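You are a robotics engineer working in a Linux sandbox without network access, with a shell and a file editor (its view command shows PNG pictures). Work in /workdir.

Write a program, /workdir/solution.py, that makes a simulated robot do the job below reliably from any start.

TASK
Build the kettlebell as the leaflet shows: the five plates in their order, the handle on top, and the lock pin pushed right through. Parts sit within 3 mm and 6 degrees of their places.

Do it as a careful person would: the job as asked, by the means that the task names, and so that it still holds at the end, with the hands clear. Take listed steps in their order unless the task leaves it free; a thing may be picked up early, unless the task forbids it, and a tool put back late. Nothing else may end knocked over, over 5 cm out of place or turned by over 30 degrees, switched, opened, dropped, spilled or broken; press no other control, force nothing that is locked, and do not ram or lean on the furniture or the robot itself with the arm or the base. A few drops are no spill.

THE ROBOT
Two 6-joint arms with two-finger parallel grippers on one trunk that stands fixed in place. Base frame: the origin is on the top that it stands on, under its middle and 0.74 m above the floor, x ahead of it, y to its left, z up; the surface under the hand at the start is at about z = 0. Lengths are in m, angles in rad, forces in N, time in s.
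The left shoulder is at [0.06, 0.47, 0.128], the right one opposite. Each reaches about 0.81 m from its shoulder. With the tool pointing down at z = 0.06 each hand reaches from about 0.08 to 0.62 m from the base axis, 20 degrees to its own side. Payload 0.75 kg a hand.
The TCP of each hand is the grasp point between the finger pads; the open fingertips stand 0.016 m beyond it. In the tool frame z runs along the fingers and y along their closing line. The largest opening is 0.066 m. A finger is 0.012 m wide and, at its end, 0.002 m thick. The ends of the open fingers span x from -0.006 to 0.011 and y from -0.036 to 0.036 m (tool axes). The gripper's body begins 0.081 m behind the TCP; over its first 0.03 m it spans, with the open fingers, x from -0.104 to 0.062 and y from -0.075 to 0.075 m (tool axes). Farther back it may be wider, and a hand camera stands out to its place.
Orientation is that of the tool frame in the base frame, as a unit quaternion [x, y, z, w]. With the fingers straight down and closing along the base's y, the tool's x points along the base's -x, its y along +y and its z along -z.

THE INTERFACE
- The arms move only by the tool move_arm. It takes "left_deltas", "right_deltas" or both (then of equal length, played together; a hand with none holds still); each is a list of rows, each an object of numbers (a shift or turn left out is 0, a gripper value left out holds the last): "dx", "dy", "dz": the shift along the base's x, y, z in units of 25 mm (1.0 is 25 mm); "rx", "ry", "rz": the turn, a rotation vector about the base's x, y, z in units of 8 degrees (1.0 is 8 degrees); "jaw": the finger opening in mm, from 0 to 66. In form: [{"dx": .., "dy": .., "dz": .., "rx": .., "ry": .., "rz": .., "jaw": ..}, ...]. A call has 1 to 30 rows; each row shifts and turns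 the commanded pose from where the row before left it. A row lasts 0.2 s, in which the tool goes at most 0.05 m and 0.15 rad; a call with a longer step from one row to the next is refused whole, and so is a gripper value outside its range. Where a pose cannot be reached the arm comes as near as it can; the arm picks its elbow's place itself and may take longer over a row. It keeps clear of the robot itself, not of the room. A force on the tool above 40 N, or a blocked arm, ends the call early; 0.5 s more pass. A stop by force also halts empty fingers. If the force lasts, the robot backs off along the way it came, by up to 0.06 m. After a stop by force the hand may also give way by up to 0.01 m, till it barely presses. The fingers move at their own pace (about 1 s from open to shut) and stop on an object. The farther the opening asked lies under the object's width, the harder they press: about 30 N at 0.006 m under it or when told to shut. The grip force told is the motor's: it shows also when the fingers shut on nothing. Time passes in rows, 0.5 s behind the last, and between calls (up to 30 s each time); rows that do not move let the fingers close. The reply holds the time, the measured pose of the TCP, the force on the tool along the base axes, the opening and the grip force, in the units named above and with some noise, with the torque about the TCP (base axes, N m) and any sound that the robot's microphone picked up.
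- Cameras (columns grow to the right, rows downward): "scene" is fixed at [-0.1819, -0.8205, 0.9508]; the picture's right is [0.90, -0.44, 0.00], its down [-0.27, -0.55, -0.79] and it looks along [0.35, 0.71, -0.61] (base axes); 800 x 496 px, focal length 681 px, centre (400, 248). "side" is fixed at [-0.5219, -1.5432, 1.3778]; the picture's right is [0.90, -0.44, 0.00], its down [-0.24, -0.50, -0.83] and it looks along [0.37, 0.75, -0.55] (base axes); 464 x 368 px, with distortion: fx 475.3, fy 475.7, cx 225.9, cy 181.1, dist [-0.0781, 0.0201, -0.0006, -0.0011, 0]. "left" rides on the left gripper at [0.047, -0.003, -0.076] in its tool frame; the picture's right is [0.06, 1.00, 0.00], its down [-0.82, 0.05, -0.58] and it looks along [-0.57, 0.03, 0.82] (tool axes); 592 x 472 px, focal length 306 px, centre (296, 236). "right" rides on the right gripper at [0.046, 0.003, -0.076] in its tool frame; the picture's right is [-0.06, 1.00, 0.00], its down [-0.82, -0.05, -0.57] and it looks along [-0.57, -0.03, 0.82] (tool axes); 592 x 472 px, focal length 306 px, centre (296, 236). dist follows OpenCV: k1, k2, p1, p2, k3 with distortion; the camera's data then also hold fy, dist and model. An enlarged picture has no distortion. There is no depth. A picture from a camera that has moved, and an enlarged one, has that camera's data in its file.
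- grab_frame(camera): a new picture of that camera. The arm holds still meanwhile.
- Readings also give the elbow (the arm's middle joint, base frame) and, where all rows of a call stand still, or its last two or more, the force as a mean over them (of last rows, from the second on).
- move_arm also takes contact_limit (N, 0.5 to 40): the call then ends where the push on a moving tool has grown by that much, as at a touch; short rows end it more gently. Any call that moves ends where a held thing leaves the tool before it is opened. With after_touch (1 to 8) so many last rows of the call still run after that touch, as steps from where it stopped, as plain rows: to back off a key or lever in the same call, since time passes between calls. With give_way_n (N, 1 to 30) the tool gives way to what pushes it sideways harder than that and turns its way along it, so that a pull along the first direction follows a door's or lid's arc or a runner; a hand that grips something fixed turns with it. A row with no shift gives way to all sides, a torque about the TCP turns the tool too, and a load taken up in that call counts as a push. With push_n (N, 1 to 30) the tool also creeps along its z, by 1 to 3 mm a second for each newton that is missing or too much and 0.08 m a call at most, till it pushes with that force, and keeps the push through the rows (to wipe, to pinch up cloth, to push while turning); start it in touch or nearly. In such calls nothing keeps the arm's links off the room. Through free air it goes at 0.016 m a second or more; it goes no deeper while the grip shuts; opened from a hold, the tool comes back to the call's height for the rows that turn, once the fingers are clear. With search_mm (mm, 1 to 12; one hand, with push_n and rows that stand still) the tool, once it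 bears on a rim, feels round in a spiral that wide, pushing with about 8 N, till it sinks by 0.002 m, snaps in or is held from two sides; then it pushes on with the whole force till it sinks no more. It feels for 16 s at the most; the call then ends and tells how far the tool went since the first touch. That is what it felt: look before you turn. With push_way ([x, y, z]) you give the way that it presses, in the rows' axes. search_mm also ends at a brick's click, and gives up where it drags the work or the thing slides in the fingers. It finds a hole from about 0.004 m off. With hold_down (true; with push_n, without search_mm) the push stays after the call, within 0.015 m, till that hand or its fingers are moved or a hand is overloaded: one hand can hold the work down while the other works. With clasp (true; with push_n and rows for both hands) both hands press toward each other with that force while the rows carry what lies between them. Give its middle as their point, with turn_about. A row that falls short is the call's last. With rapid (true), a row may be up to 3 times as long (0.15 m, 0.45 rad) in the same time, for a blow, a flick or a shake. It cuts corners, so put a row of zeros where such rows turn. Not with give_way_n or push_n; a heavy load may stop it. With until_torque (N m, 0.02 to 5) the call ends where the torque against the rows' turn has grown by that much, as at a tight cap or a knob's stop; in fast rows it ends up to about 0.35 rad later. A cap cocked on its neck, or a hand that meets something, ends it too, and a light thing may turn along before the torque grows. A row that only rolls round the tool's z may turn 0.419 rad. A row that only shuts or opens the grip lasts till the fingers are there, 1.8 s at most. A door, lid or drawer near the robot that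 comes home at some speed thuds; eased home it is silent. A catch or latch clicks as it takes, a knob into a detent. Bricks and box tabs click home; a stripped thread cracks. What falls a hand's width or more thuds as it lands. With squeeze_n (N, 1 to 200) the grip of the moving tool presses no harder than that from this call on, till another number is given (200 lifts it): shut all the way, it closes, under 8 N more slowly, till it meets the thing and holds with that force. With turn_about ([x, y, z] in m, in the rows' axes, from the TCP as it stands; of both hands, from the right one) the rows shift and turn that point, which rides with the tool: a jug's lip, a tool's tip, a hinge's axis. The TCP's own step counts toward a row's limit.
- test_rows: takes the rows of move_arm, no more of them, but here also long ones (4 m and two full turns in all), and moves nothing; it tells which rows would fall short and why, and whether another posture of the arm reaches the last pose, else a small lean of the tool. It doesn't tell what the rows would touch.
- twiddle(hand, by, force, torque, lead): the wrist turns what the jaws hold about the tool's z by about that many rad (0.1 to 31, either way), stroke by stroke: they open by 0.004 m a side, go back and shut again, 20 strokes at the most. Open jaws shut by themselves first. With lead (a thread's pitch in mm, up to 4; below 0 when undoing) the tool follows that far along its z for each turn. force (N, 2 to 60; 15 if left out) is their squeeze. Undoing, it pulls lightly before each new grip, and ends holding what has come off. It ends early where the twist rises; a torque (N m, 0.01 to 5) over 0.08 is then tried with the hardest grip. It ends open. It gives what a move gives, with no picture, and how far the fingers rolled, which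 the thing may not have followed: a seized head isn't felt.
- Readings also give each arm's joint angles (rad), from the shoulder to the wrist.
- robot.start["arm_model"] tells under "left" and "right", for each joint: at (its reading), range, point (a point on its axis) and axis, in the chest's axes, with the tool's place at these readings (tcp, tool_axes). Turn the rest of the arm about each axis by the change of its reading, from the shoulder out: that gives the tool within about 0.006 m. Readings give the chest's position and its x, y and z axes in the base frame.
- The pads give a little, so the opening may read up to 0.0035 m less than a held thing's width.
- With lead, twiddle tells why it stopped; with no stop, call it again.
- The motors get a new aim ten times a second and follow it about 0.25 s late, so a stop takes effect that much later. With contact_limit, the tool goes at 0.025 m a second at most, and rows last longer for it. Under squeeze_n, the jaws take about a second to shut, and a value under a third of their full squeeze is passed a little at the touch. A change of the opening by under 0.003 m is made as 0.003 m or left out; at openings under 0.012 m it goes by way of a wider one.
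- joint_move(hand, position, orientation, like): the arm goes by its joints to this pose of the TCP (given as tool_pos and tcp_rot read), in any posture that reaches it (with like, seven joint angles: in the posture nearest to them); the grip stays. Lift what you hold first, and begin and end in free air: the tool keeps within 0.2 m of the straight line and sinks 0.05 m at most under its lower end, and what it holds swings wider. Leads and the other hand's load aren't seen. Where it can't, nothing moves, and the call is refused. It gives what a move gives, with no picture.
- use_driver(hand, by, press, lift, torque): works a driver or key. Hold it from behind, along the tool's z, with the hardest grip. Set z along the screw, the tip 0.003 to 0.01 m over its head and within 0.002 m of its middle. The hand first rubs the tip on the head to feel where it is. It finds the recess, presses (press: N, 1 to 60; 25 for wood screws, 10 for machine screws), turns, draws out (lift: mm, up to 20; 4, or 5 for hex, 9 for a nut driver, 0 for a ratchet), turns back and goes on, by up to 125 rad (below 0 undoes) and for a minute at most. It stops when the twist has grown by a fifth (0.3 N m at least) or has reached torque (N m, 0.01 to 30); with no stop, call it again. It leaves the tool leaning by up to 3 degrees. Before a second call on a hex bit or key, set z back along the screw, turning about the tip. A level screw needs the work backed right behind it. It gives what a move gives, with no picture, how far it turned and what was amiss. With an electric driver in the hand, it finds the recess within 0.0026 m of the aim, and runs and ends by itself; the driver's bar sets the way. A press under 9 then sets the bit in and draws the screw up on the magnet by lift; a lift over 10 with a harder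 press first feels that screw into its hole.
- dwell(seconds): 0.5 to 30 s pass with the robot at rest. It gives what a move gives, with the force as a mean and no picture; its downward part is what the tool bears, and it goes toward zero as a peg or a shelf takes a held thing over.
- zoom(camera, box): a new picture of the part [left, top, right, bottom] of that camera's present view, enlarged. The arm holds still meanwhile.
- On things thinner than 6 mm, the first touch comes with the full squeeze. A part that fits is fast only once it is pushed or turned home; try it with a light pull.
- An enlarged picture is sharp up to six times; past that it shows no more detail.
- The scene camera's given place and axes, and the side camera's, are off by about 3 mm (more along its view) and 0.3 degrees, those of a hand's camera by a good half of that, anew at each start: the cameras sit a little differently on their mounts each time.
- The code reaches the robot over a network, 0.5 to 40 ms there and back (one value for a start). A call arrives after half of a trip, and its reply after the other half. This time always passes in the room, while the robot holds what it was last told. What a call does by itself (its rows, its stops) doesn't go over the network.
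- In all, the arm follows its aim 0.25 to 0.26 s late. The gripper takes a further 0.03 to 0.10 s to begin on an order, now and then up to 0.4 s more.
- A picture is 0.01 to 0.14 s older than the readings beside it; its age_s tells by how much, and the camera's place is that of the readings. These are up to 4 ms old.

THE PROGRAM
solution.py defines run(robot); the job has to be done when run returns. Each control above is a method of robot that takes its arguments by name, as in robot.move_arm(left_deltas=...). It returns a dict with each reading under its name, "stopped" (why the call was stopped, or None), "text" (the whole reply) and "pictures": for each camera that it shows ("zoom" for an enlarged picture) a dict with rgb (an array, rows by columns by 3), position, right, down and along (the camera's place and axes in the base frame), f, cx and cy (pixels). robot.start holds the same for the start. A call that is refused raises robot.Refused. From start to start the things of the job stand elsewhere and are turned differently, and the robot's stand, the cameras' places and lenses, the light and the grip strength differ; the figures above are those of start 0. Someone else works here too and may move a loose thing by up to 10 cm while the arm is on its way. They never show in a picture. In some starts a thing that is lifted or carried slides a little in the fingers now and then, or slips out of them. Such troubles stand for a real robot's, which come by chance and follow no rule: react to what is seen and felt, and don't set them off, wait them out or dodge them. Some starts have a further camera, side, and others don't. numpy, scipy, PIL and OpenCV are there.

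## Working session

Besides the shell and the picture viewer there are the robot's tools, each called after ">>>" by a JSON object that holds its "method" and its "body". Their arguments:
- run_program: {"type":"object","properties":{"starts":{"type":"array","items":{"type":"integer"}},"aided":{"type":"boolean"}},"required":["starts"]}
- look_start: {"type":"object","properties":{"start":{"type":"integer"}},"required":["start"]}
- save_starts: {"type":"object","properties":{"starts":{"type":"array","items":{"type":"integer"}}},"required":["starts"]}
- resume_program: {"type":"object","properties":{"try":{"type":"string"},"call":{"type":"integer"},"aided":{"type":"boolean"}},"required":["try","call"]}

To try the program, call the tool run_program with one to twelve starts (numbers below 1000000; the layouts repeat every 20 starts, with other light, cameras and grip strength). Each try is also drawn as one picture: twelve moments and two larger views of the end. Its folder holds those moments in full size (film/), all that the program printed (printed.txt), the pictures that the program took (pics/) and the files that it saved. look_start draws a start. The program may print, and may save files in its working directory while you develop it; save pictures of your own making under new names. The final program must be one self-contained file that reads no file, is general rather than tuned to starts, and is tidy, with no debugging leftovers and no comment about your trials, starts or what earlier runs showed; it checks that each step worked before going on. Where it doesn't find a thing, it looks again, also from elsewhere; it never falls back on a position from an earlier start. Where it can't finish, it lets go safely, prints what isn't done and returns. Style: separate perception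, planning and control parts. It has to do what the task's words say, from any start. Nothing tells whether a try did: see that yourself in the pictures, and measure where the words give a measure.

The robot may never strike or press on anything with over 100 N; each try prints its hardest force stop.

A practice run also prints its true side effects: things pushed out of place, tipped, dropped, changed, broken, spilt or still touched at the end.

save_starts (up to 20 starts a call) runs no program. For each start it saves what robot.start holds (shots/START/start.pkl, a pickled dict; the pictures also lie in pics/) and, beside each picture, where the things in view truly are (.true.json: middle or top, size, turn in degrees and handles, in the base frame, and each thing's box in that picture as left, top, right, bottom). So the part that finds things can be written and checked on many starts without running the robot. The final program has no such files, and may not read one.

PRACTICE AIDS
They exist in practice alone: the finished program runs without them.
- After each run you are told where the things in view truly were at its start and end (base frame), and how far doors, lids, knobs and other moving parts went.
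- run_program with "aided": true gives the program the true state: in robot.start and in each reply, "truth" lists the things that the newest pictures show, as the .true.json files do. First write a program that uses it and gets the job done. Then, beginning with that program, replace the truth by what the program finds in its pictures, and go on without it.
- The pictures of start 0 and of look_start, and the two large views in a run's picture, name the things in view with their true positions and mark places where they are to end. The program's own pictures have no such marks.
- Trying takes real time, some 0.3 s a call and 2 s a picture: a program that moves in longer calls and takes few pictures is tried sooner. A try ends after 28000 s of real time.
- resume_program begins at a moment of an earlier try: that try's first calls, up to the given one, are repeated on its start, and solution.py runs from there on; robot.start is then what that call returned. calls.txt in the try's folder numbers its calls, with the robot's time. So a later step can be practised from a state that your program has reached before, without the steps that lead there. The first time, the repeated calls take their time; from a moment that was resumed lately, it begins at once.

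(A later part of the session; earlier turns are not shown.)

>>> {"method": "run_program", "body": {"starts": [0,9]}}

```text
start 0: the program ran to its end; ended at 359 s after 107 calls; force stops 0; side effects: kb plate2 is still touched; picture: runs/017_start0/film.png
truly, at the start (base frame, m): teal weight plate middle [0.207, 0.142, 0.007], turned -44.0 degrees; yellow weight plate middle [0.327, -0.07, 0.007], turned -118.0 degrees; red weight plate middle [0.49, 0.383, 0.007], turned -165.0 degrees; yellow weight plate middle [0.229, 0.35, 0.007], turned 178.0 degrees; teal weight plate middle [0.165, 0.0, 0.007], turned 24.0 degrees; kettlebell handle middle [0.477, -0.054, 0.06], turned -100.0 degrees; lock pin middle [0.332, -0.2, 0.021], turned -90.0 degrees; kettlebell base middle [0.346, 0.13, 0.058], turned -90.0 degrees; leaflet middle [0.694, 0.149, 0.133], turned -89.0 degrees
truly, at the end (base frame, m): teal weight plate middle [0.207, 0.142, 0.007], turned -44.0 degrees; yellow weight plate middle [0.327, -0.07, 0.007], turned -118.0 degrees; red weight plate middle [0.363, -0.098, 0.208], turned 117.0 degrees; yellow weight plate middle [0.229, 0.35, 0.007], turned 178.0 degrees; teal weight plate middle [0.165, 0.0, 0.007], turned 24.0 degrees; kettlebell handle middle [0.477, -0.054, 0.06], turned -100.0 degrees; lock pin middle [0.332, -0.2, 0.021], turned -90.0 degrees; kettlebell base middle [0.346, 0.13, 0.058], turned -90.0 degrees; leaflet middle [0.694, 0.149, 0.133], turned -89.0 degrees

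start 9: the program crashed; ended at 283 s after 78 calls; force stops 0; side effects: none; picture: runs/017_start9/film.png
truly, at the start (base frame, m): teal weight plate middle [0.095, 0.227, 0.007], turned 102.0 degrees; yellow weight plate middle [0.325, -0.065, 0.007], turned -96.0 degrees; red weight plate middle [0.468, 0.298, 0.007], turned -9.0 degrees; yellow weight plate middle [0.307, 0.368, 0.007], turned -98.0 degrees; teal weight plate middle [0.141, -0.041, 0.007], turned 146.0 degrees; kettlebell handle middle [0.487, -0.126, 0.06], turned 87.0 degrees; lock pin middle [0.332, -0.2, 0.021], turned -90.0 degrees; kettlebell base middle [0.346, 0.13, 0.058], turned -90.0 degrees; leaflet middle [0.663, 0.261, 0.133], turned -88.0 degrees
truly, at the end (base frame, m): teal weight plate middle [0.095, 0.227, 0.007], turned 102.0 degrees; yellow weight plate middle [0.325, -0.065, 0.007], turned -96.0 degrees; red weight plate middle [0.468, 0.298, 0.007], turned -9.0 degrees; yellow weight plate middle [0.307, 0.368, 0.007], turned -98.0 degrees; teal weight plate middle [0.141, -0.041, 0.007], turned 146.0 degrees; kettlebell handle middle [0.487, -0.126, 0.06], turned 87.0 degrees; lock pin middle [0.332, -0.2, 0.021], turned -90.0 degrees; leaflet middle [0.663, 0.261, 0.133], turned -88.0 degrees; kettlebell base middle [0.346, 0.13, 0.058], turned -90.0 degrees
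Traceback (most recent call last):
  File "solution.py", line 1759, in run
    plan=b.plan(bench.find('red',X*.3),seat); b.take(arm,plan)
                                              ~~~~~~^^^^^^^^^^
  File "solution.py", line 1616, in take
    raise Setback(f"the {thing.kind} part isn't where it was")
<run_path>.Setback: the red part isn't where it was
```

```bash
cd /workdir && for s in 0 9; do grep -v "hover\|down\|sight\|bearings" runs/017_start$s/out.txt | cut -c1-230; done
```

```text
    misfits [ 1.   1.5 11.   1.   1.1  2.7  1.8  1.8  1.8  1.6  2.   2.2  2.2]
    misfits [ 0.9  1.4 10.9  1.   1.2  3.2  1.7  1.8  1.9  1.6  1.9  2.2  2.1]
10 0.42 q [62.9  5.8 90.8  0.  69.6  2. ] err [-1.2  3.2  2.9  0.4  0.5 -1.2] elbow/wrist r [ 89.5 387.6] sag [  1.  -25.4  -2.8   1.1  -6.3  -4.6] [ 4.3 -8.3  1.8]
    up err [ 3.5  0.4  1.1 -1.9 -0.5  3.3] [ 3.3 -5.4  1.7]
10 0.48 q [62.8 16.9 74.4  0.2 73.9  1.9] err [-2.7 -9.5  6.2  3.1 -5.8 -4.6] elbow/wrist r [144.1 444. ] sag [  1.  -15.9  -9.    1.1  -0.6  -4.6] [-3.6  8.6 -4.9]
    up err [  1.1  19.5 -12.2  -4.6  15.    3.2] [-0.1  0.6 -4.2]
10 0.52 q [63.  26.5 60.   0.  79.3  2.4] err [ 2.   1.9 -1.   0.7  0.2  3.7] elbow/wrist r [187.2 486.7] sag [  1.  -17.8  -8.    1.1  -0.8  -4.6] [-4.5  9.9 -4.7]
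    up err [  0.1  20.8 -14.2   3.6  15.6  -4. ] [ 1.4 -4.4 -1.1]
30 0.56 q [63.1 22.  72.7 -0.4 52.2  2.2] err [  2.5  20.6 -12.6  -7.2  12.    0.5] elbow/wrist r [167.7 466.7] sag [ -1.5 -38.4   4.6   2.3 -12.8  -4.6] [  4.4 -10.6   2.8]
    up err [ -2.5  -0.3   0.4  11.5   2.6 -10.2] [  5.  -10.2   2.6]
10 0.55 q [62.7 33.8 46.4 -0.1 84.8  2.1] err [ -3.5 -14.6   3.2  -0.5  -2.7  -1.5] elbow/wrist r [216.5 512.1] sag [ -1.5 -23.7   1.4   2.3 -10.1  -3. ] [-5.9 12.2 -6.1]
    up err [ 1.4 18.1 -7.1 -2.5  2.5  0.6] [ 1.  -3.1 -1.7]
30 0.6 q [62.9 30.9 58.4  0.2 57.4  2.4] err [-0.7 17.3 -6.5  4.1  6.7  3.9] elbow/wrist r [205.3 505.2] sag [ -0.8 -39.    7.9   2.3 -16.8  -3. ] [  6.5 -10.9   2.1]
    up err [ 2.3  3.7  3.9 -6.4 -2.3  4.7] [ 0.9 -4.1 -2.1]
50 0.64 q [63.  27.4 71.3  0.  27.1  2. ] err [ 0.2 -6.2  5.9 -0.2  1.3 -1.6] elbow/wrist r [190.9 487.5] sag [ -0.9 -32.8   2.    2.5 -18.   -3. ] [ 2.2 -3.7  3.3]
    up err [-0.   3.1  2.8 -2.  -3.9  7.1] [ 4.6 -9.4  0.8]
30 0.63 q [62.8 37.8 44.1  0.4 62.7  2. ] err [ -2.9 -12.    2.7   7.7 -11.   -3.6] elbow/wrist r [231.  528.1] sag [ -0.9 -20.8  -0.7   0.8  -7.   -3. ] [-6.1 12.6 -4.7]
    up err [  1.3  25.  -17.8  -4.2  19.6   4.1] [ 3.5 -6.4  0.4]
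10 0.58 q [62.9 50.7 16.5 -0.3 98.8  2.4] err [ -1.1  32.1 -61.6  -4.2  33.8   2.2] elbow/wrist r [269.8 546.5] sag [  0.2 -28.9  20.    0.8 -27.   -3. ] [-1.3  3.5 -1. ]
    up err [ 2.1 20.7 16.4 -1.5 -9.7  1.3] [ 4.2 -6.5  0.6]
50 0.68 q [63.  38.7 55.8  0.3 34.1  1.8] err [ 0.  27.7 15.6  5.   6.6 -6.6] elbow/wrist r [234.2 533.2] sag [  0.1 -39.    4.4   0.8 -27.   -2.4] [  6.9 -13.    1.8]
    up err [ 0.8 -3.1  7.5 -8.6 -9.3 10.1] [  7.4 -12.3   2.4]
30 0.66 unreachable
  inspect red [478.7 398.5   0.7  -1.2  -0.4  15.8] [(array([478.1, 391.1,   1.2,  -0.9,  -0.9,  16. ]), np.float64(5.0))]
    grip 0.0557 [-0.2  0.9 -1.   0.2  0.   0.1] [-5.1  1.4  2.9]
    gauge [0.  1.1 0.  0.1 0.1 0.1]
10 0.42 q [63.   6.3 90.3 -0.1 69.7  1.8] err [ 1.6 12.3 -4.4 -1.7  2.7 -5.9] elbow/wrist r [ 92.2 390.2] sag [  3.8 -38.6  -3.6  -4.5 -14.2  -0.2] [  5.  -10.1  -2.8]
    up err [ 1.5  0.   1.5 -3.   0.1  2.1] [ 3.  -3.9 -6.2]
10 0.48 q [62.8 16.5 74.5  0.  74.2  2.4] err [ -1.9 -16.1   6.5   0.8  -1.1   3.8] elbow/wrist r [142.3 442.3] sag [  3.8 -22.5 -10.2  -4.5 -13.1  -0.2] [-4.1  9.  -9.8]
    up err [ 0.6 24.8 -8.4 -3.1  7.4 -0.3] [-0.1 -0.4 -9.7]
10 0.52 q [63.  26.4 60.3 -0.2 79.   2. ] err [ 1.3  0.3  3.4 -2.3 -4.9 -2.2] elbow/wrist r [186.8 486.3] sag [  3.8 -22.8 -13.5  -2.1  -8.2  -0.2] [ -4.9  10.7 -10.4]
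    up err [  2.5  33.2 -18.4   0.7  16.    2.1] [ 3.4 -5.8 -5.1]
30 0.56 q [63.1 22.6 72.8  0.2 52.1  2.1] err [  3.4  29.9 -10.1   3.   10.8  -1.4] elbow/wrist r [170.1 468.8] sag [  0.3 -39.   -3.5  -2.1 -19.   -0.2] [  4.9 -12.7  -3.5]
    up err [-2.   1.2  0.7  0.7  1.4 -1.7] [ 3.6 -7.9 -5.7]
10 0.55 q [62.7 33.4 46.1 -0.3 84.8  2.5] err [ -3.5 -22.8  -0.8  -4.3  -2.9   4.5] elbow/wrist r [214.7 509.7] sag [  0.3 -16.2  -2.7  -2.1 -16.1  -0.2] [ -6.8  13.  -11.7]
    up err [  0.8  38.2 -23.3   1.   15.5   1.2] [ 2.7 -4.4 -7.5]
30 0.6 q [62.9 31.6 58.5  0.  57.5  2. ] err [-0.9 29.5 -5.   1.1  8.5 -2.6] elbow/wrist r [208. 508.] sag [  1.2 -39.    2.3  -2.1 -24.6  -0.2] [  6.7 -13.4  -2.3]
    up err [ 0.6  4.9  4.2 -0.4 -1.6  1.2] [ 1.6 -3.3 -8.7]
50 0.64 q [63.  27.8 71.  -0.5 27.5  2.9] err [ 0.8  1.5 -0.5 -8.9  8.5 13.1] elbow/wrist r [192.7 489.2] sag [  1.2 -39.    2.8   6.6 -27.   -7.3] [  7.5 -12.4  -4.6]
    up err [  0.1   1.1   6.2  25.6  -8.5 -24.9] [ 2.1 -4.9 -7.1]
30 0.63 q [62.8 36.8 44.6  0.4 62.6  2.1] err [ -2.2 -29.9  10.9   7.8 -11.6  -2.2] elbow/wrist r [227.4 524. ] sag [  1.2  -9.1  -8.1  -1.3 -15.4  -5.1] [ -7.2  14.7 -11.4]
    up err [  0.7  66.1 -33.2  -3.8  19.1   0.1] [  4.9 -10.4  -7.9]
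    misfits [1.4 3.3 2.1 2.2 1.1 3.1 1.8 1.2 1.5 2.4 1.9 1.4 1.5]
    misfits [1.5 2.9 2.1 2.  1.1 3.  1.8 0.9 1.3 1.4 2.8 1.9 1.3 1.3]
10 0.42 q [61.6  5.4 91.8  1.4 73.5 -1.9] err [ 2.7  2.1  7.1 -1.5  1.3 -2. ] elbow/wrist r [ 87.4 385.1] sag [  6.  -25.9  12.8  -1.8 -16.1   5. ] [ 3.3 -7.6  2.9]
    up err [-0.2  7.3  1.2  2.7 -2.7 -1.4] [ 1.3 -2.1 -2.7]
10 0.48 q [61.4 16.8 75.   1.3 78.1 -1.8] err [ 0.2 -3.8 -0.4 -2.5  1.2 -0.4] elbow/wrist r [143.9 443.8] sag [  5.8 -22.1  13.2  -1.8 -16.1   5.4] [-4.5  8.2 -3.6]
    up err [  0.3  19.3 -10.1   1.4   6.4  -0.5] [ 0.1  0.2 -5.2]
10 0.52 q [61.4 26.2 60.9  1.9 83.1 -1.8] err [-0.8  3.4 -4.5  6.5  2.1  0.5] elbow/wrist r [185.9 485.5] sag [  5.8 -25.5  17.7  -2.3 -18.2   5.4] [-4.9 10.5 -3.4]
    up err [ 1.9 13.8 -7.7 -4.   5.3  4.3] [ 2.  -4.   0.2]
30 0.56 q [61.4 21.1 74.3  1.5 55.3 -2.1] err [-0.5 11.9 -2.7  0.7  1.9 -5.6] elbow/wrist r [163.7 462.4] sag [  5.8 -37.4  20.   -3.  -20.1   5.4] [  5.3 -10.    2.4]
    up err [-1.8  1.6  1.8  5.3 -2.3 -4.4] [ 2.9 -5.9 -0.9]
10 0.55 q [61.4 33.9 47.1  1.3 88.3 -1.8] err [ 0.3 -5.9 -6.  -2.7 -2.7  1.8] elbow/wrist r [216.5 512.8] sag [  5.8 -31.5  20.   -3.  -17.4   5.4] [-5.8 11.6 -5.8]
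    up err [ -0.6  21.2 -20.2   3.4  13.7  -0.7] [ 4.1 -7.   1.8]
30 0.6 q [61.5 29.9 59.8  1.4 61.4 -1.9] err [ 2.2  7.4 -3.4 -0.7 13.4 -1.3] elbow/wrist r [201.2 501.2] sag [  5.8 -38.8  20.   -3.  -27.    5.4] [ 5.4 -9.4  3.9]
    up err [-0.3  8.5  5.5  2.8 -9.3 -6.7] [ 3.5 -7.   0.8]
50 0.64 q [61.3 26.5 72.5  2.7 30.2 -3. ] err [ -2.2 -13.    7.   22.7  -8.3 -21.8] elbow/wrist r [187.3 483.6] sag [  5.8 -25.9  13.  -25.  -18.7  25. ] [ 1.6 -2.3  3.4]
    up err [-1.  15.   4.7 -3.6 -3.2  3.6] [ 3.  -5.1 -1.1]
30 0.63 q [61.4 38.7 44.4  0.6 67.2 -0.8] err [  0.5  13.6 -17.1 -15.6   7.6  17.8] elbow/wrist r [234.1 532.1] sag [  5.8 -25.9  20.  -15.4 -26.3  13.2] [-6.3 12.8 -4.7]
    up err [ 1.  34.4 -8.8 -2.6  7.  -0.2] [-0.9  2.4 -5.1]
10 0.58 q [ 61.3  50.4  20.7   1.1 100.3  -1.2] err [ -1.1  49.5 -38.4  -5.8  12.9  12.7] elbow/wrist r [269.2 553.2] sag [  5.8 -39.   20.   -9.6 -27.    0.5] [-1.7  2.3 -1.1]
    up err [  1.  -11.8  14.6  -4.9  -9.2   0.5] [  6.6 -12.4   3.8]
50 0.68 q [61.3 35.7 57.6  2.3 36.8 -2.9] err [ -0.9 -15.3  23.9  14.2  -6.1 -19. ] elbow/wrist r [223.5 523.1] sag [  5.8 -39.   -3.9 -17.8 -20.9  13.5] [  6.3 -12.2   2. ]
    up err [ 0.6 -8.8 -3.6 -8.1  4.4  8.6] [ 4.1 -8.3  0.4]
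30 0.66 unreachable
```

```bash
cd /workdir && wc -l src/*.py && cat dev/build.py && cat src/a_base.py src/b_shapes.py
```

```text
   89 src/a_base.py
  170 src/b_shapes.py
  186 src/c_track.py
  306 src/d_find.py
  146 src/e_kin.py
  339 src/f_plan.py
  132 src/g_arm.py
  172 src/h_bench.py
  199 src/i_job.py
 1739 total
import glob,sys
extra=sys.argv[1:]
s=''.join(open(f).read() for f in sorted(glob.glob('/workdir/src/*.py'))).rstrip('\n')+'\n'
for f in extra: s+='\n\n'+open(f).read()
open('/workdir/solution.py','w').write(s)
"""Builds the kettlebell: five plates and the handle go over the post, the pin locks them."""
import functools
import itertools
from dataclasses import dataclass, field, replace

import cv2
import numpy as np
from scipy.ndimage import gaussian_filter1d
from scipy.spatial import ConvexHull
from scipy.spatial.distance import cdist
from scipy.spatial.transform import Rotation

MM = 0.001
DEG = np.pi / 180
X, Y, Z = np.eye(3)
import sys  # dev
np.set_printoptions(precision=1, suppress=True, linewidth=250)  # dev
LOG = []  # dev
def log(*a): print(*a, file=LOG[0] if LOG else sys.stdout)  # dev
def six(T): return np.r_[T[:3, 3] * 1000, np.degrees(rotvec(T))]  # dev
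def st6(s): return np.r_[s[:3] * 1000, np.degrees(s[3:])]  # dev


# ----------------------------------------------------------------------------------------------
# Geometry: poses are 4 x 4 matrices
# ----------------------------------------------------------------------------------------------

def pose(position=(0, 0, 0), rotation=None):
    result = np.eye(4)
    result[:3, 3] = position
    if rotation is not None:
        result[:3, :3] = rotation
    return result


def turn(rotvec):
    return cv2.Rodrigues(np.asarray(rotvec, float))[0]


def rotvec(matrix):
    return Rotation.from_matrix(matrix[:3, :3]).as_rotvec()


def spin(axis, angle):
    return pose(rotation=turn(np.asarray(axis) * angle))


def inv(frame):
    return pose(-frame[:3, :3].T @ frame[:3, 3], frame[:3, :3].T)


def apply(frame, points):
    return np.asarray(points) @ frame[:3, :3].T + frame[:3, 3]


def shifted(frame, shift):
    return pose(frame[:3, 3] + shift, frame[:3, :3])


def nudged(frame, step):
    """The frame shifted by step[:3] and turned about its own origin by step[3:]."""
    return pose(frame[:3, 3] + step[:3], turn(step[3:]) @ frame[:3, :3])


def step_between(start, end):
    return np.r_[end[:3, 3] - start[:3, 3], rotvec(end[:3, :3] @ start[:3, :3].T)]


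def gap_between(start, end):
    """Distance and angle between two poses."""
    step = step_between(start, end)
    return np.linalg.norm(step[:3]), np.linalg.norm(step[3:])


def unit(vector):
    return vector / np.maximum(np.linalg.norm(vector, axis=-1, keepdims=True), 1e-12)


def heading(frame):
    return np.arctan2(frame[1, 0], frame[0, 0])


def standing(x, y, yaw, z=0.0):
    return pose((x, y, z), turn(Z * yaw))


def tilt_of(frame):
    return np.arccos(np.clip(frame[2, 2], -1, 1))


# ----------------------------------------------------------------------------------------------
# Shapes of the parts
# ----------------------------------------------------------------------------------------------

class Solid:
    """A convex piece of a part. Its tone names the picture channel in which its outline shows."""

    def __init__(self, vertices, tone=None):
        hull = ConvexHull(vertices)
        self.vertices = hull.points[hull.vertices]
        self.planes = np.unique(np.round(hull.equations, 5), axis=0)
        self.middle = self.vertices.mean(axis=0)
        self.radius = np.linalg.norm(self.vertices - self.middle, axis=1).max()
        self.tone = tone

    def entry(self, origin, rays, margin):
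        """For rays origin + s * ray: the s at which each enters the solid, else infinity."""
        slope = rays @ self.planes[:, :3].T
        room = margin - self.planes[:, 3] - self.planes[:, :3] @ origin
        s = room / np.where(np.abs(slope) < 1e-12, 1e-12, slope)
        enter = np.where(slope < 0, s, -np.inf).max(axis=1)
        leave = np.where(slope >= 0, s, np.inf).min(axis=1)
        return np.where((enter < leave) & (leave > 0), enter, np.inf)

    def distance(self, points):
        return (points @ self.planes[:, :3].T + self.planes[:, 3]).max(axis=1)


@dataclass
class Rim:
    """The edge of a hole, seen while the face that it lies in is turned to the camera."""
    points: np.ndarray
    facing: np.ndarray
    tone: str


@dataclass
class Shape:
    solids: list
    rims: list = field(default_factory=list)


def rounded_rectangle(length, width, radius, z, facets=5):
    arc = np.linspace(0, np.pi / 2, facets + 1)
    corner = np.c_[length / 2 - radius + radius * np.cos(arc), width / 2 - radius + radius * np.sin(arc)]
    ring = np.vstack([corner, corner[::-1] * (-1, 1), -corner, corner[::-1] * (1, -1)])
    return np.c_[ring, np.full(len(ring), z)]


def rounded_block(length, width, radius, bottom, top, edge, tone):
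    rings = []
    for angle in np.linspace(0, np.pi / 2, 3):
        inset, drop = edge * (1 - np.cos(angle)), edge * (1 - np.sin(angle))
        for z in (bottom + drop, top - drop):
            rings.append(rounded_rectangle(length - 2 * inset, width - 2 * inset, radius - inset, z))
    return Solid(np.vstack(rings) * MM, tone)


def circle(centre, axis, radius, facets=24):
    u = unit(np.cross(axis, Y if abs(axis[1]) < 0.9 else X))
    angles = np.linspace(0, 2 * np.pi, facets, endpoint=False)[:, None]
    return np.asarray(centre) + radius * (np.cos(angles) * u + np.sin(angles) * np.cross(axis, u))


def lathed(profile, tone):
    """A solid round the x axis from (x, radius) pairs."""
    return Solid(np.vstack([circle(X * x, X, radius) for x, radius in profile]) * MM, tone)


def tube(path, radius, tone):
    path = np.asarray(path, float)
    ways = unit(np.diff(path, axis=0))
    tangents = unit(np.vstack([ways[:1], ways[:-1] + ways[1:], ways[-1:]]))
    rings = [circle(point, tangent, radius) for point, tangent in zip(path, tangents)]
    return [Solid(np.vstack(pair) * MM, tone) for pair in zip(rings, rings[1:])]


def box(low, high):
    return Solid(np.array(list(itertools.product(*zip(low, high)))) * MM)


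ORDER = ("teal", "yellow", "red", "yellow", "teal", "handle", "pin")  # as the leaflet shows
PLATE_LENGTHS = {"teal": 112, "yellow": 128, "red": 138}
PLATE_THICKNESS = 13 * MM
BASE_TOP, POST_TOP = 22 * MM, 116 * MM
BAR_HEIGHT, CROSS_HOLE = 105 * MM, 14 * MM
KNOB_LENGTH, SHAFT_LENGTH = 29 * MM, 64 * MM


def plate_shape(colour):
    return Shape([rounded_block(PLATE_LENGTHS[colour], 56, 16.8, 0, 13, 2.7, colour)])


def base_shape():
    foot = rounded_block(104, 76, 21.8, 1.8, 22, 2.8, "dark")
    post = rounded_block(20.1, 20.1, 3.2, 19, 116, 3.15, "steel")
    return Shape([foot, post], [Rim(circle((0, 10 * s, 102), Y, 5) * MM, s * Y, "light") for s in (1, -1)])


def handle_shape():
    half = [(37.1, 24), (62.3, 57.2), (65.3, 62.7), (66.4, 68.9), (66.6, 81.7), (65.3, 91.8), (61, 99.1),
            (53.9, 103.5), (43.7, 104.9)]
    path = [(x, 0, z) for x, z in half] + [(-x, 0, z) for x, z in half[::-1]]
    block = rounded_block(98.3, 56, 14.1, 0, 28.1, 3.1, "dark")
    return Shape([block] + tube(path, 12.5, "dark"))


def pin_shape():
    """The origin is where the shaft leaves the knob; x points to the tip."""
    knob = lathed([(-29, 8.2), (-28.2, 10.1), (-26.3, 11), (0, 11)], "orange")
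    return Shape([knob, lathed([(0, 4), (59.9, 4), (64, 2)], "steel")])


def leaflet_shape():
    """The origin is the middle of the board's lower edge; it leans back along x."""
    board = [(x + d, y, z) for x, z in ((0, 0), (147, 265)) for y in (-210, 210) for d in (0, 2)]
    prop = [(x, y, z) for x, z in ((10, 0), (193, 0), (140, 230)) for y in (-205, 205)]
    return Shape([Solid(np.array(board) * MM, "light"), Solid(np.array(prop) * MM)])


def column(*discs):
    return Solid(np.vstack([circle(centre, Z, radius, 12) for centre, radius in discs]) * MM)


SHAPES = {**{colour: plate_shape(colour) for colour in PLATE_LENGTHS},
          "base": base_shape(), "handle": handle_shape(), "pin": pin_shape(), "leaflet": leaflet_shape(),
          "cradle": Shape([box((0, -22, 0), (43, 22, 15))]), "fence": Shape([box((0, -900, 0), (300, 900, 300))]),
          "trunk": Shape([column(((0, 0, 0), 47), ((0, 0, 100), 47)), column(((0, 0, 90), 30), ((-150, 0, 600), 35))]),
          "pedestal": Shape([column(((0, 0, 0), 115), ((0, 0, 170), 70)), box((-215, -55, 0), (0, 55, 55))])}


@dataclass(eq=False)
class Thing:
    kind: str
    frame: np.ndarray
    doubt: float = 0.0  # how far off its place may be

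    @property
    def body(self):
        return SHAPES[self.kind], self.frame

    @property
    def place(self):
        return self.frame[:3, 3]


def likenesses(kind, frame):
    """The frames in which a part looks and fits the same."""
    if kind == "pin":
        return [frame @ spin(X, roll) for roll in np.arange(-75, 76, 15) * DEG]
    return [frame, frame @ spin(Z, np.pi)]


def most_alike(kind, frame, other):
    return min(likenesses(kind, frame), key=lambda alike: gap_between(alike, other)[1])


def finger_shape(opening):
    """Both fingers in the tool frame."""
    corners = np.array([(-6, 0, 16), (7, 0, 16), (-6, 3, 16), (7, 3, 16), (-18, 17, -18), (18, 17, -18),
                        (-31, 3, -52), (29, 3, -52), (-31, 28, -52), (29, 28, -52),
                        (-24, 4, -80), (22, 4, -80), (-24, 30, -80), (22, 30, -80)]) * MM
    return Shape([Solid((corners + Y * opening / 2) * (1, side, 1)) for side in (1, -1)])


OPEN = 66 * MM
PALM = Shape([box((-24, -77, -108), (24, 77, -80)), box((-42, -35, -240), (34, 35, -100)),
              box((-120, -27, -150), (-40, 27, -100)), box((20, -13, -98), (63, 13, -70))])
```

```bash
cd /workdir && cat src/e_kin.py src/f_plan.py
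```

```text
# ----------------------------------------------------------------------------------------------
# Planning: the arm's kinematics and what is wrong with its readings
# ----------------------------------------------------------------------------------------------

class Chain:
    """One arm's joints. `errors` holds its root's displacement, joint offsets and camera mount."""

    ERROR_SPREAD = np.r_[[3 * MM] * 3, [0.3 * DEG] * 3, np.array([1.5, 1, 1, 2.5, 2.5, 2.5]) * DEG,
                         [1.5 * MM] * 2, 3 * MM, [0.2 * DEG] * 3]

    def __init__(self, model, chest):
        self.used = [i for i, (low, high) in enumerate(model["range"]) if high > low]
        self.limits = np.array(model["range"])[self.used]
        self.zero = np.array(model["at"])[self.used]
        self.axes = unit(np.array(model["axis"])[self.used]) @ chest[:3, :3].T
        self.points = apply(chest, np.array(model["point"])[self.used])
        self.tool = chest @ pose(model["tcp"], Rotation.from_matrix(np.array(model["tool_axes"]).T).as_matrix())
        self.shoulder = self.points[1]
        self.mount = np.eye(4)  # the camera in the tool frame
        self.errors = np.zeros(18)

    def linkage(self, q):
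        """Tool pose, joint axes and joint points by the readings' own model."""
        rotation, shift, axes, points = np.eye(3), np.zeros(3), [], []
        for axis, point, angle in zip(self.axes, self.points, q - self.zero):
            axes.append(rotation @ axis)
            points.append(rotation @ point + shift)
            rotation = rotation @ turn(axis * angle)
            shift = points[-1] - rotation @ point
        return pose(shift, rotation) @ self.tool, np.array(axes), np.array(points)

    def root(self):
        return nudged(pose(self.shoulder), self.errors[:6]) @ pose(-self.shoulder)

    def true_tool(self, q):
        return self.root() @ self.linkage(q + self.errors[6:12])[0]

    def true_camera(self, q):
        return self.true_tool(q) @ self.mount @ nudged(np.eye(4), self.errors[12:])

    def jacobian(self, q):
        tool, axes, points = self.linkage(q)
        return tool, swings(axes, points, tool[:3, 3])

    def solve(self, tool, seed):
        """Joint readings at which the readings' model puts the tool there, or None."""
        q = np.array(seed, float)
        for _ in range(30):
            now, jacobian = self.jacobian(q)
            step = step_between(now, tool)
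            if np.abs(step).max() < 1e-6:
                return q
            change = np.linalg.solve(jacobian.T @ jacobian + 1e-6 * np.eye(6), jacobian.T @ step)
            q += change * min(1.0, 0.5 / np.abs(change).max())
            q[2] = max(q[2], self.limits[2, 0])
        return None

    def reach(self, tool, seed=None):
        """Joint readings that truly put the tool there, elbow up and wrist bent down, or None."""
        tool = inv(self.root()) @ tool
        wrist = apply(tool, apply(inv(self.tool), self.points[4])) - self.shoulder
        if np.linalg.norm(wrist) > sum(np.linalg.norm(self.points[i] - self.points[2]) for i in (1, 4)):
            return None
        q = self.solve(tool, self.first_guess(tool, wrist) if seed is None else seed + self.errors[6:12])
        if q is None:
            return None
        q -= self.errors[6:12]
        q[5] = (q[5] + np.pi) % (2 * np.pi) - np.pi
        return q if self.ease(q) > 0 else None

    def first_guess(self, tool, wrist):
        home = self.points[4] - self.shoulder
        swing = np.arctan2(wrist[1], wrist[0]) - np.arctan2(home[1], home[0])
        q = np.array([self.zero[0] + swing * np.sign(self.axes[0, 2]), 0.2, 1.4, 0.0, 1.5, 0.0])
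        now, axes, _ = self.linkage(q)
        q[5] = np.arctan2(np.cross(now[:3, 0], tool[:3, 0]) @ axes[5], now[:3, 0] @ tool[:3, 0])
        return q

    def ease(self, q):
        """Distance (rad) from the joints' limits, the stretched elbow and the straight wrist."""
        return min((q - self.limits[:, 0]).min() - 0.05, (self.limits[:, 1] - q).min() - 0.05,
                   q[2] - 0.25, q[4] - 0.25, 2.0 - abs(q[3]))

    def error_slopes(self, q, camera, place):
        """How a thing at that place, as this camera locates it, steps with each of the errors."""
        _, axes, points = self.linkage(q + self.errors[6:12])
        root, lens = self.root(), camera[:3, :3].T
        return np.hstack([slides(np.eye(3)), swings(np.eye(3), self.shoulder, place),
                          swings(axes @ root[:3, :3].T, apply(root, points), place),
                          slides(lens), swings(lens, camera[:3, 3], place)])


def slides(axes):
    return np.c_[axes, np.zeros_like(axes)].T


def swings(axes, points, place):
    return np.c_[np.cross(axes, place - points), axes].T


class Sighting:
    """A hand's picture of the kettlebell's base, kept to fit the arm's errors to."""

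    def __init__(self, chain, view, q):
        self.chain, self.view, self.q = chain, view, q
        self.seen = self.whiten = None

    def calibrated_view(self):
        self.view.frame = self.chain.true_camera(self.q)
        self.view.blockers[0] = (self.view.blockers[0][0], self.chain.true_tool(self.q))
        return self.view

    def measure(self, base):
        """Finds the base in the camera's frame, and what takes a step of it to standard deviations."""
        fit = sight_base(self.calibrated_view(), base, [])
        self.seen = fit and inv(self.view.frame) @ fit.frame
        if fit:
            spread = fit.spread / 4 + np.diag(np.r_[[0.25 * MM] * 3, [0.08 * DEG] * 3] ** 2)
            self.whiten = np.linalg.inv(np.linalg.cholesky(spread))


def calibrate(chains, sightings, base):
    """Fits the chains' errors and the base's place on the table to the sightings. Gives that place."""
    sightings = [sighting for sighting in sightings if sighting.seen is not None]
    prior = np.diag(np.r_[np.tile(Chain.ERROR_SPREAD ** -2, len(chains)), 1, 1, 1])
    on_table, weights = np.eye(6)[:, [0, 1, 5]], np.ones(len(sightings))
    for _ in range(8 if sightings else 0):
        slopes, misses = np.zeros((len(sightings), 6, len(prior))), []
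        for slope, sighting in zip(slopes, sightings):
            chain = sighting.chain
            camera, first = chain.true_camera(sighting.q), 18 * chains.index(chain)
            misses.append(sighting.whiten @ step_between(camera @ sighting.seen, base))
            slope[:, first:first + 18] = sighting.whiten @ chain.error_slopes(sighting.q, camera, base[:3, 3])
            slope[:, -3:] = -sighting.whiten @ on_table
        slope = (slopes * weights[:, None, None]).reshape(-1, len(prior))
        present = np.r_[np.concatenate([chain.errors for chain in chains]), 0, 0, 0]
        change = np.linalg.solve(slope.T @ slope + prior,
                                 slope.T @ (np.array(misses) * weights[:, None]).ravel() - prior @ present)
        for index, chain in enumerate(chains):
            chain.errors = chain.errors + change[18 * index:18 * index + 18]
        base = nudged(base, on_table @ change[-3:])
        misfits = np.linalg.norm(np.array(misses) - slopes @ change, axis=1)
        weights = 1 / np.sqrt(1 + (misfits / max(4.0, 2 * np.median(misfits))) ** 4)
    if len(sightings) > 12: log("    misfits", misfits)  # dev
    return base


# ----------------------------------------------------------------------------------------------
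# Planning: keeping clear of things
# ----------------------------------------------------------------------------------------------

CRUISE_HEIGHT = 135 * MM  # above every loose part
FREE_GAP = 15 * MM


def skin(shape, spacing):
    """Points spread over a shape's surface, the outermost one of each cell of a grid."""
    points = []
    for solid in shape.solids:
        for a, b, c in solid.vertices[ConvexHull(solid.vertices).simplices]:
            n = int(np.linalg.norm([b - a, c - a, c - b], axis=1).max() / spacing * 1.5) + 1
            points += [a + (b - a) * i / n + (c - a) * j / n for i in range(n + 1) for j in range(n + 1 - i)]
    points = np.array(points)
    points = points[np.argsort(-np.linalg.norm(points - points.mean(axis=0), axis=1))]
    return points[np.unique(np.round(points / spacing), axis=0, return_index=True)[1]]


@functools.lru_cache(maxsize=None)
def hand_skin(opening_mm):
    """Points on the hand in the tool frame, and the room that each needs: little at the fingertips."""
    points = np.vstack([skin(finger_shape(opening_mm * MM), 9 * MM), skin(PALM, 16 * MM)])
    return points, np.interp(-points[:, 2], (0, 80 * MM, 200 * MM), (1 * MM, 6 * MM, 12 * MM))


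@functools.lru_cache(maxsize=None)
def part_skin(kind):
    return skin(SHAPES[kind], 10 * MM)


def key_points(kind):
    """The points of a part that a watching camera has to see: of the handle, those of its block."""
    points = part_skin(kind)
    return points[points[:, 2] < 30 * MM]


def limbs(chain, q):
    """Upper arm and forearm as (from, to, radius)."""
    shoulder, elbow, _, wrist = apply(chain.root(), chain.linkage(q + chain.errors[6:12])[2][1:5])
    return (shoulder, elbow, 60 * MM), (elbow, wrist, 42 * MM)


def arm_bodies(chain, q, opening):
    """The whole arm as (shape, pose) pairs, to keep clear of or to tell what it hides."""
    solids = []
    for start, end, radius in limbs(chain, q):
        way = unit(end - start)
        solids.append(Solid(np.vstack([circle(start - way * radius * 0.7, way, radius, 8),
                                       circle(end + way * radius * 0.7, way, radius, 8)])))
    tool = chain.true_tool(q)
    return [(Shape(solids), np.eye(4)), (PALM, tool), (finger_shape(opening), tool)]


class Space:
    """Tells how much room one arm has, with its fingers open so far and with its load."""

    def __init__(self, chain, obstacles, opening=OPEN, load=None):
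        self.chain = chain
        self.points, self.needs = hand_skin(round(opening / MM))
        if load is not None:
            carried = apply(load.frame, part_skin(load.kind))
            self.points, self.needs = np.vstack([self.points, carried]), np.r_[self.needs, np.zeros(len(carried))]
        self.solids = [(solid, inv(frame)) for shape, frame in obstacles for solid in shape.solids]
        self.middles = np.array([apply(inv(into), solid.middle) for solid, into in self.solids])
        self.radii = np.array([solid.radius for solid, _ in self.solids])

    def gap(self, q, enough=30 * MM):
        """The least spare room, counted up to `enough`; below zero something is too near."""
        (_, _, thick), (elbow, wrist, thin) = limbs(self.chain, q)
        points = np.vstack([apply(self.chain.true_tool(q), self.points), np.linspace(elbow, wrist, 8)])
        needs = np.r_[self.needs, thick, np.full(7, thin)]
        least = min(enough, (points[:, 2] - needs).min())
        near = cdist(self.middles, points) - self.radii[:, None] - needs < least
        for index in np.flatnonzero(near.any(axis=1)):
            solid, into = self.solids[index]
            least = min(least, (solid.distance(apply(into, points[near[index]])) - needs[near[index]]).min())
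        return least

    def line(self, start, end, seed=None):
        """Joint readings along a straight line of the tool, or None where it is out of reach or blocked."""
        path = straight(self.chain, start, end, seed, 12 * MM)
        return path if path is not None and all(self.gap(q, 1 * MM) > 0 for q in path) else None

    def toll(self, corners, least):
        """The cost of a way through these joint readings; infinite where it leaves less room than `least`."""
        path = through(self.chain, corners, 20 * MM)
        tools = [self.chain.true_tool(q) for q in path]
        steps = np.diff([tool[:3, 3] for tool in tools], axis=0)
        lows = np.array([apply(tool, self.points)[:, 2].min() for tool in tools[1:]])
        for q, tool in zip(path, tools):
            from_ends = min(sum(gap_between(tool, end) * np.array([1, 0.1])) for end in (tools[0], tools[-1]))
            if self.gap(q) < min(FREE_GAP, least + from_ends / 5):
                return np.inf
        low_flight = np.linalg.norm(steps[:, :2], axis=1) @ np.clip((CRUISE_HEIGHT - lows) / (20 * MM), 0, 1)
        return np.linalg.norm(steps, axis=1).sum() + 0.1 * np.abs(np.diff(path, axis=0)).max(axis=1).sum() + 6 * low_flight

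    def raised(self, q, height):
        """The posture with the hand that much higher: level where it reaches, else by the shoulder."""
        level = self.chain.reach(shifted(self.chain.true_tool(q), Z * height), q)
        return level if level is not None else q - np.eye(6)[1] * height / 0.5

    def route(self, start, goal):
        """Joint readings to pass through on a free way to the goal, or None."""
        least = min(self.gap(start), self.gap(goal)) - 2 * MM
        heights = (0, 0.05, 0.11, 0.2)
        ways = [[start, self.raised(start, up), self.raised(goal, down), goal]
                for up, down in sorted(itertools.product(heights, heights), key=sum)]
        folded = [np.r_[q[0], -0.35, 1.75, 0, 1.6, q[5]] for q in (start, goal)]
        detours = [[way[0], way[1], *middle, way[2], way[3]] for way in ways[::5]
                   for middle in (folded[:1], folded[1:], folded)]
        for choice in (ways, detours):
            tolls = [self.toll(way, least) for way in choice]
            if np.isfinite(min(tolls)):
                return choice[int(np.argmin(tolls))][1:]
        return None


def straight(chain, start, end, seed=None, spacing=5 * MM):
    """Joint readings that take the tool straight from one pose to another, or None."""
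    step = step_between(start, end)
    count = int(np.ceil(max(np.linalg.norm(step[:3]), 0.2 * np.linalg.norm(step[3:]), 1e-9) / spacing))
    path = []
    for share in np.linspace(0, 1, count + 1):
        seed = chain.reach(nudged(start, step * share), seed)
        if seed is None:
            return None
        path.append(seed)
    return path


def sweep(chain, start, end):
    """A bound on how far the hand goes between two joint readings, its turn included."""
    return np.abs(end - start) @ np.array([0.5, 0.5, 0.4, 0.2, 0.2, 0.15]) / 1.5


def through(chain, corners, spacing):
    """Joint readings from corner to corner, about `spacing` apart."""
    path = [corners[0]]
    for start, end in zip(corners, corners[1:]):
        path += list(np.linspace(start, end, int(np.ceil(sweep(chain, start, end) / spacing)) + 1)[1:])
    return np.array(path if len(path) > 1 else path * 2)


# ----------------------------------------------------------------------------------------------
# Planning: how to take a part and where to put it
# ----------------------------------------------------------------------------------------------

DOWN = pose(rotation=np.diag([-1.0, 1.0, -1.0]))
WIDTHS = {**dict.fromkeys(PLATE_LENGTHS, 56 * MM), "handle": 25 * MM, "pin": 22 * MM}
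APPROACH, LIFT, RETREAT = 60 * MM, 45 * MM, 45 * MM
BLOCK_HALF_WIDTH = 28 * MM


def opening_for(kind):
    return min(OPEN, WIDTHS[kind] + 22 * MM)


def grasps(kind):
    """(cost, tool pose in the part's frame) pairs, the best first."""
    found = []
    if kind in PLATE_LENGTHS:
        for lean in np.arange(-50, 51, 10) * DEG:
            height = (3 + 6 * np.cos(lean) + 6.5 * abs(np.sin(lean))) * MM
            found.append((lean ** 2, pose(Z * height) @ spin(Y, lean) @ DOWN @ pose(-Z * 10 * MM)))
    elif kind == "handle":
        for lean, roll in itertools.product(np.arange(-60, 61, 15) * DEG, np.arange(-100, 101, 20) * DEG):
            found.append((lean ** 2 + roll ** 2,
                          pose(Z * BAR_HEIGHT) @ spin(X, roll) @ spin(Y, lean) @ DOWN @ pose(-Z * 5 * MM)))
    else:
        for lean, flip in itertools.product(np.array([12, 20, 30, 40, 50, 65]) * DEG, (0, np.pi)):
            found.append(((lean - 45 * DEG) ** 2, pose(-X * 16 * MM) @ spin(Y, -lean) @ spin(Z, flip) @ DOWN
                          @ pose(-Z * 9 * MM)))
    return sorted(found, key=lambda pair: pair[0])


@dataclass
class Seat:
    """Where a part goes. It gets there along `way`, by a run-up and then `depth` along the post or hole."""
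    frame: np.ndarray
    way: np.ndarray
    depth: float
    run_up: float

    def before(self, distance):
        return shifted(self.frame, -self.way * distance)

    @property
    def entrance(self):
        return self.before(self.depth + self.run_up)

    def remaining(self, frame):
        return (self.frame[:3, 3] - frame[:3, 3]) @ self.way

    def guides(self, frame):
        """Whether a part at that pose is already on the post or in the hole."""
        remaining = self.remaining(frame)
        return remaining < self.depth - 2 * MM and gap_between(self.before(remaining), frame)[0] < 8 * MM

    def nearest(self, kind, frame):
        """This seat, turned as near to a part's pose as the part's symmetry allows."""
        if kind == "pin":
            axis = np.cross(frame[:3, 0], self.frame[:3, 0])
            swing = unit(axis) * np.arctan2(np.linalg.norm(axis), frame[:3, 0] @ self.frame[:3, 0])
            return replace(self, frame=pose(self.frame[:3, 3], turn(swing) @ frame[:3, :3]))
        return replace(self, frame=most_alike(kind, self.frame, frame))


def seat_for(step, base):
    """The seat of the part that comes at this step of ORDER."""
    height = BASE_TOP + min(step, ORDER.index("handle")) * PLATE_THICKNESS
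    if ORDER[step] != "pin":
        return Seat(base @ pose(Z * height), -Z, POST_TOP - height, 25 * MM)
    across = base[:3, 1] * np.sign(base[0, 1])
    middle = apply(base, Z * (height + CROSS_HOLE))
    frame = pose(middle - across * BLOCK_HALF_WIDTH, np.c_[across, np.cross(Z, across), Z])
    return Seat(frame, across, SHAFT_LENGTH, 12 * MM)


def spare_seats(kind, near, obstacles):
    """Free places on the table for a part: those near a point and between the arms first."""
    solids = [(solid, inv(frame)) for shape, frame in obstacles for solid in shape.solids]
    places = [np.array([x, y, 0]) for x in np.arange(0.14, 0.5, 0.03) for y in np.arange(-0.36, 0.37, 0.03)]
    rest = pose(Z * 11 * MM) if kind == "pin" else np.eye(4)
    for place in sorted(places, key=lambda place: np.linalg.norm(place - near) + 2 * abs(place[1])):
        for yaw in np.array([0, 90, 45, -45]) * DEG:
            frame = standing(*place[:2], yaw) @ rest
            points = apply(frame, part_skin(kind))
            if all(solid.distance(apply(into, points)).min() > 35 * MM for solid, into in solids):
                yield Seat(frame, -Z, 0.0, LIFT)


@dataclass
class Transfer:
    """A way for one hand to take a part and put it on a seat."""
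    hand: str
    thing: Thing
    source: np.ndarray  # the part's frame where it lies
    grasp: np.ndarray   # the tool in that frame
    seat: Seat
    cost: float


def strain(chain, path):
    """A cost for postures in which the arm is stretched, its wrist is straight or its forearm rolled."""
    return max(0.02 / (chain.ease(q) + 0.05) + 0.05 * q[3] ** 2 for q in path)


def pick_cost(space, tool):
    paths = [space.line(tool, end) for end in (tool @ pose(-Z * APPROACH), shifted(tool, Z * LIFT))]
    if any(path is None for path in paths):
        return np.inf
    return strain(space.chain, paths[0] + paths[1]) + 0.002 / (space.gap(paths[0][1]) + 2 * MM)


def place_cost(space, seat, grasp):
    tool = seat.before(4 * MM) @ grasp
    way_in = space.line(seat.entrance @ grasp, tool)
    way_out = way_in and space.line(tool, tool @ pose(-Z * RETREAT), way_in[-1])
    if way_out is None:
        return np.inf
    return strain(space.chain, way_in + way_out) + 0.002 / (min(map(space.gap, way_in[:-1])) + 2 * MM)


def best_seat(space, kind, seat, grasp):
    """(cost, seat) for the best of the alike ways to seat a part that is held by this grasp."""
    seats = [replace(seat, frame=frame) for frame in likenesses(kind, seat.frame)]
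    return min(((place_cost(space, alike, grasp), alike) for alike in seats), key=lambda pair: pair[0])


def plan_transfer(chains, obstacles, thing, seat):
    """The best way to bring a thing to its seat in one grasp, or None. obstacles: for each hand."""
    best = Transfer("", thing, thing.frame, np.eye(4), seat, np.inf)
    for hand, chain in chains.items():
        opening = opening_for(thing.kind)
        at_source = Space(chain, obstacles[hand] + [thing.body], opening)
        at_seat = Space(chain, obstacles[hand], opening)
        for cost, grasp in grasps(thing.kind):
            if cost >= best.cost:
                break
            picks = [(pick_cost(at_source, frame @ grasp), frame) for frame in likenesses(thing.kind, thing.frame)]
            picking, source = min(picks, key=lambda pair: pair[0])
            if cost + picking < best.cost:
                placing, target = best_seat(at_seat, thing.kind, seat, grasp)
                if cost + picking + placing < best.cost:
                    best = Transfer(hand, thing, source, grasp, target, cost + picking + placing)
    return best if np.isfinite(best.cost) else None


def plan_relay(chains, obstacles, thing, seat):
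    """A transfer to a free place from which another grasp or the other hand gets the thing to its seat."""
    around = [body for bodies in obstacles.values() for body in bodies]
    for spare in itertools.islice(spare_seats(thing.kind, thing.place, around), 0, 120, 3):
        first = plan_transfer(chains, obstacles, thing, spare)
        if first and plan_transfer(chains, obstacles, Thing(thing.kind, spare.frame), seat):
            return first
    return None


# ----------------------------------------------------------------------------------------------
# Planning: where to look from
# ----------------------------------------------------------------------------------------------

def vantages(space, target, distances):
    """Joint readings from which the hand's camera has the target in sight between the fingers."""
    chain, mount, found = space.chain, space.chain.mount, []
    outward = np.arctan2(*(target - chain.shoulder)[1::-1])
    sight = mount[:3, :3] @ unit(np.array([0, 0.1, 1]))
    for distance, pitch, side, roll in itertools.product(distances, (0, -20, 15, 30, 45), (0, -22, 22),
                                                         (0, -35, 35, -70, 70, -110, 110, 180)):
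        tool = spin(Z, outward) @ spin(X, side * DEG) @ spin(Y, -pitch * DEG) @ spin(Z, roll * DEG) @ DOWN
        tool = shifted(tool, target - apply(tool, mount[:3, 3] + sight * distance))
        q = chain.reach(tool) if apply(tool, space.points)[:, 2].min() > CRUISE_HEIGHT + FREE_GAP else None
        if q is not None and chain.ease(q) > 0.1 and space.gap(q) >= 2 * FREE_GAP:
            found.append(q)
    return found


def most_varied(postures, count):
    """Some of the postures, as unlike each other as they can be."""
    scaled, chosen = np.array(postures) * (3, 3, 3, 1.5, 1.5, 0.7), [0]
    while len(chosen) < min(count, len(postures)):
        chosen.append(int(cdist(scaled, scaled[chosen]).min(axis=1).argmax()))
    return [postures[index] for index in chosen]


def best_vantages(space, points, blockers, distances, elevation):
    """Vantages on some points, those first that look down at that angle and have least in the way."""
    target = points.mean(axis=0)

    def cost(q):
        eye = space.chain.true_camera(q)[:3, 3]
        steepness = np.arcsin(unit(eye - target)[2])
        return (abs(steepness - elevation) + 0.1 * abs(q[5]) + 0.3 * abs(q[3]) + np.linalg.norm(eye - target)
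                + 2 * hidden(eye, points, blockers, 0).mean())
    return sorted(vantages(space, target, distances), key=cost)
```

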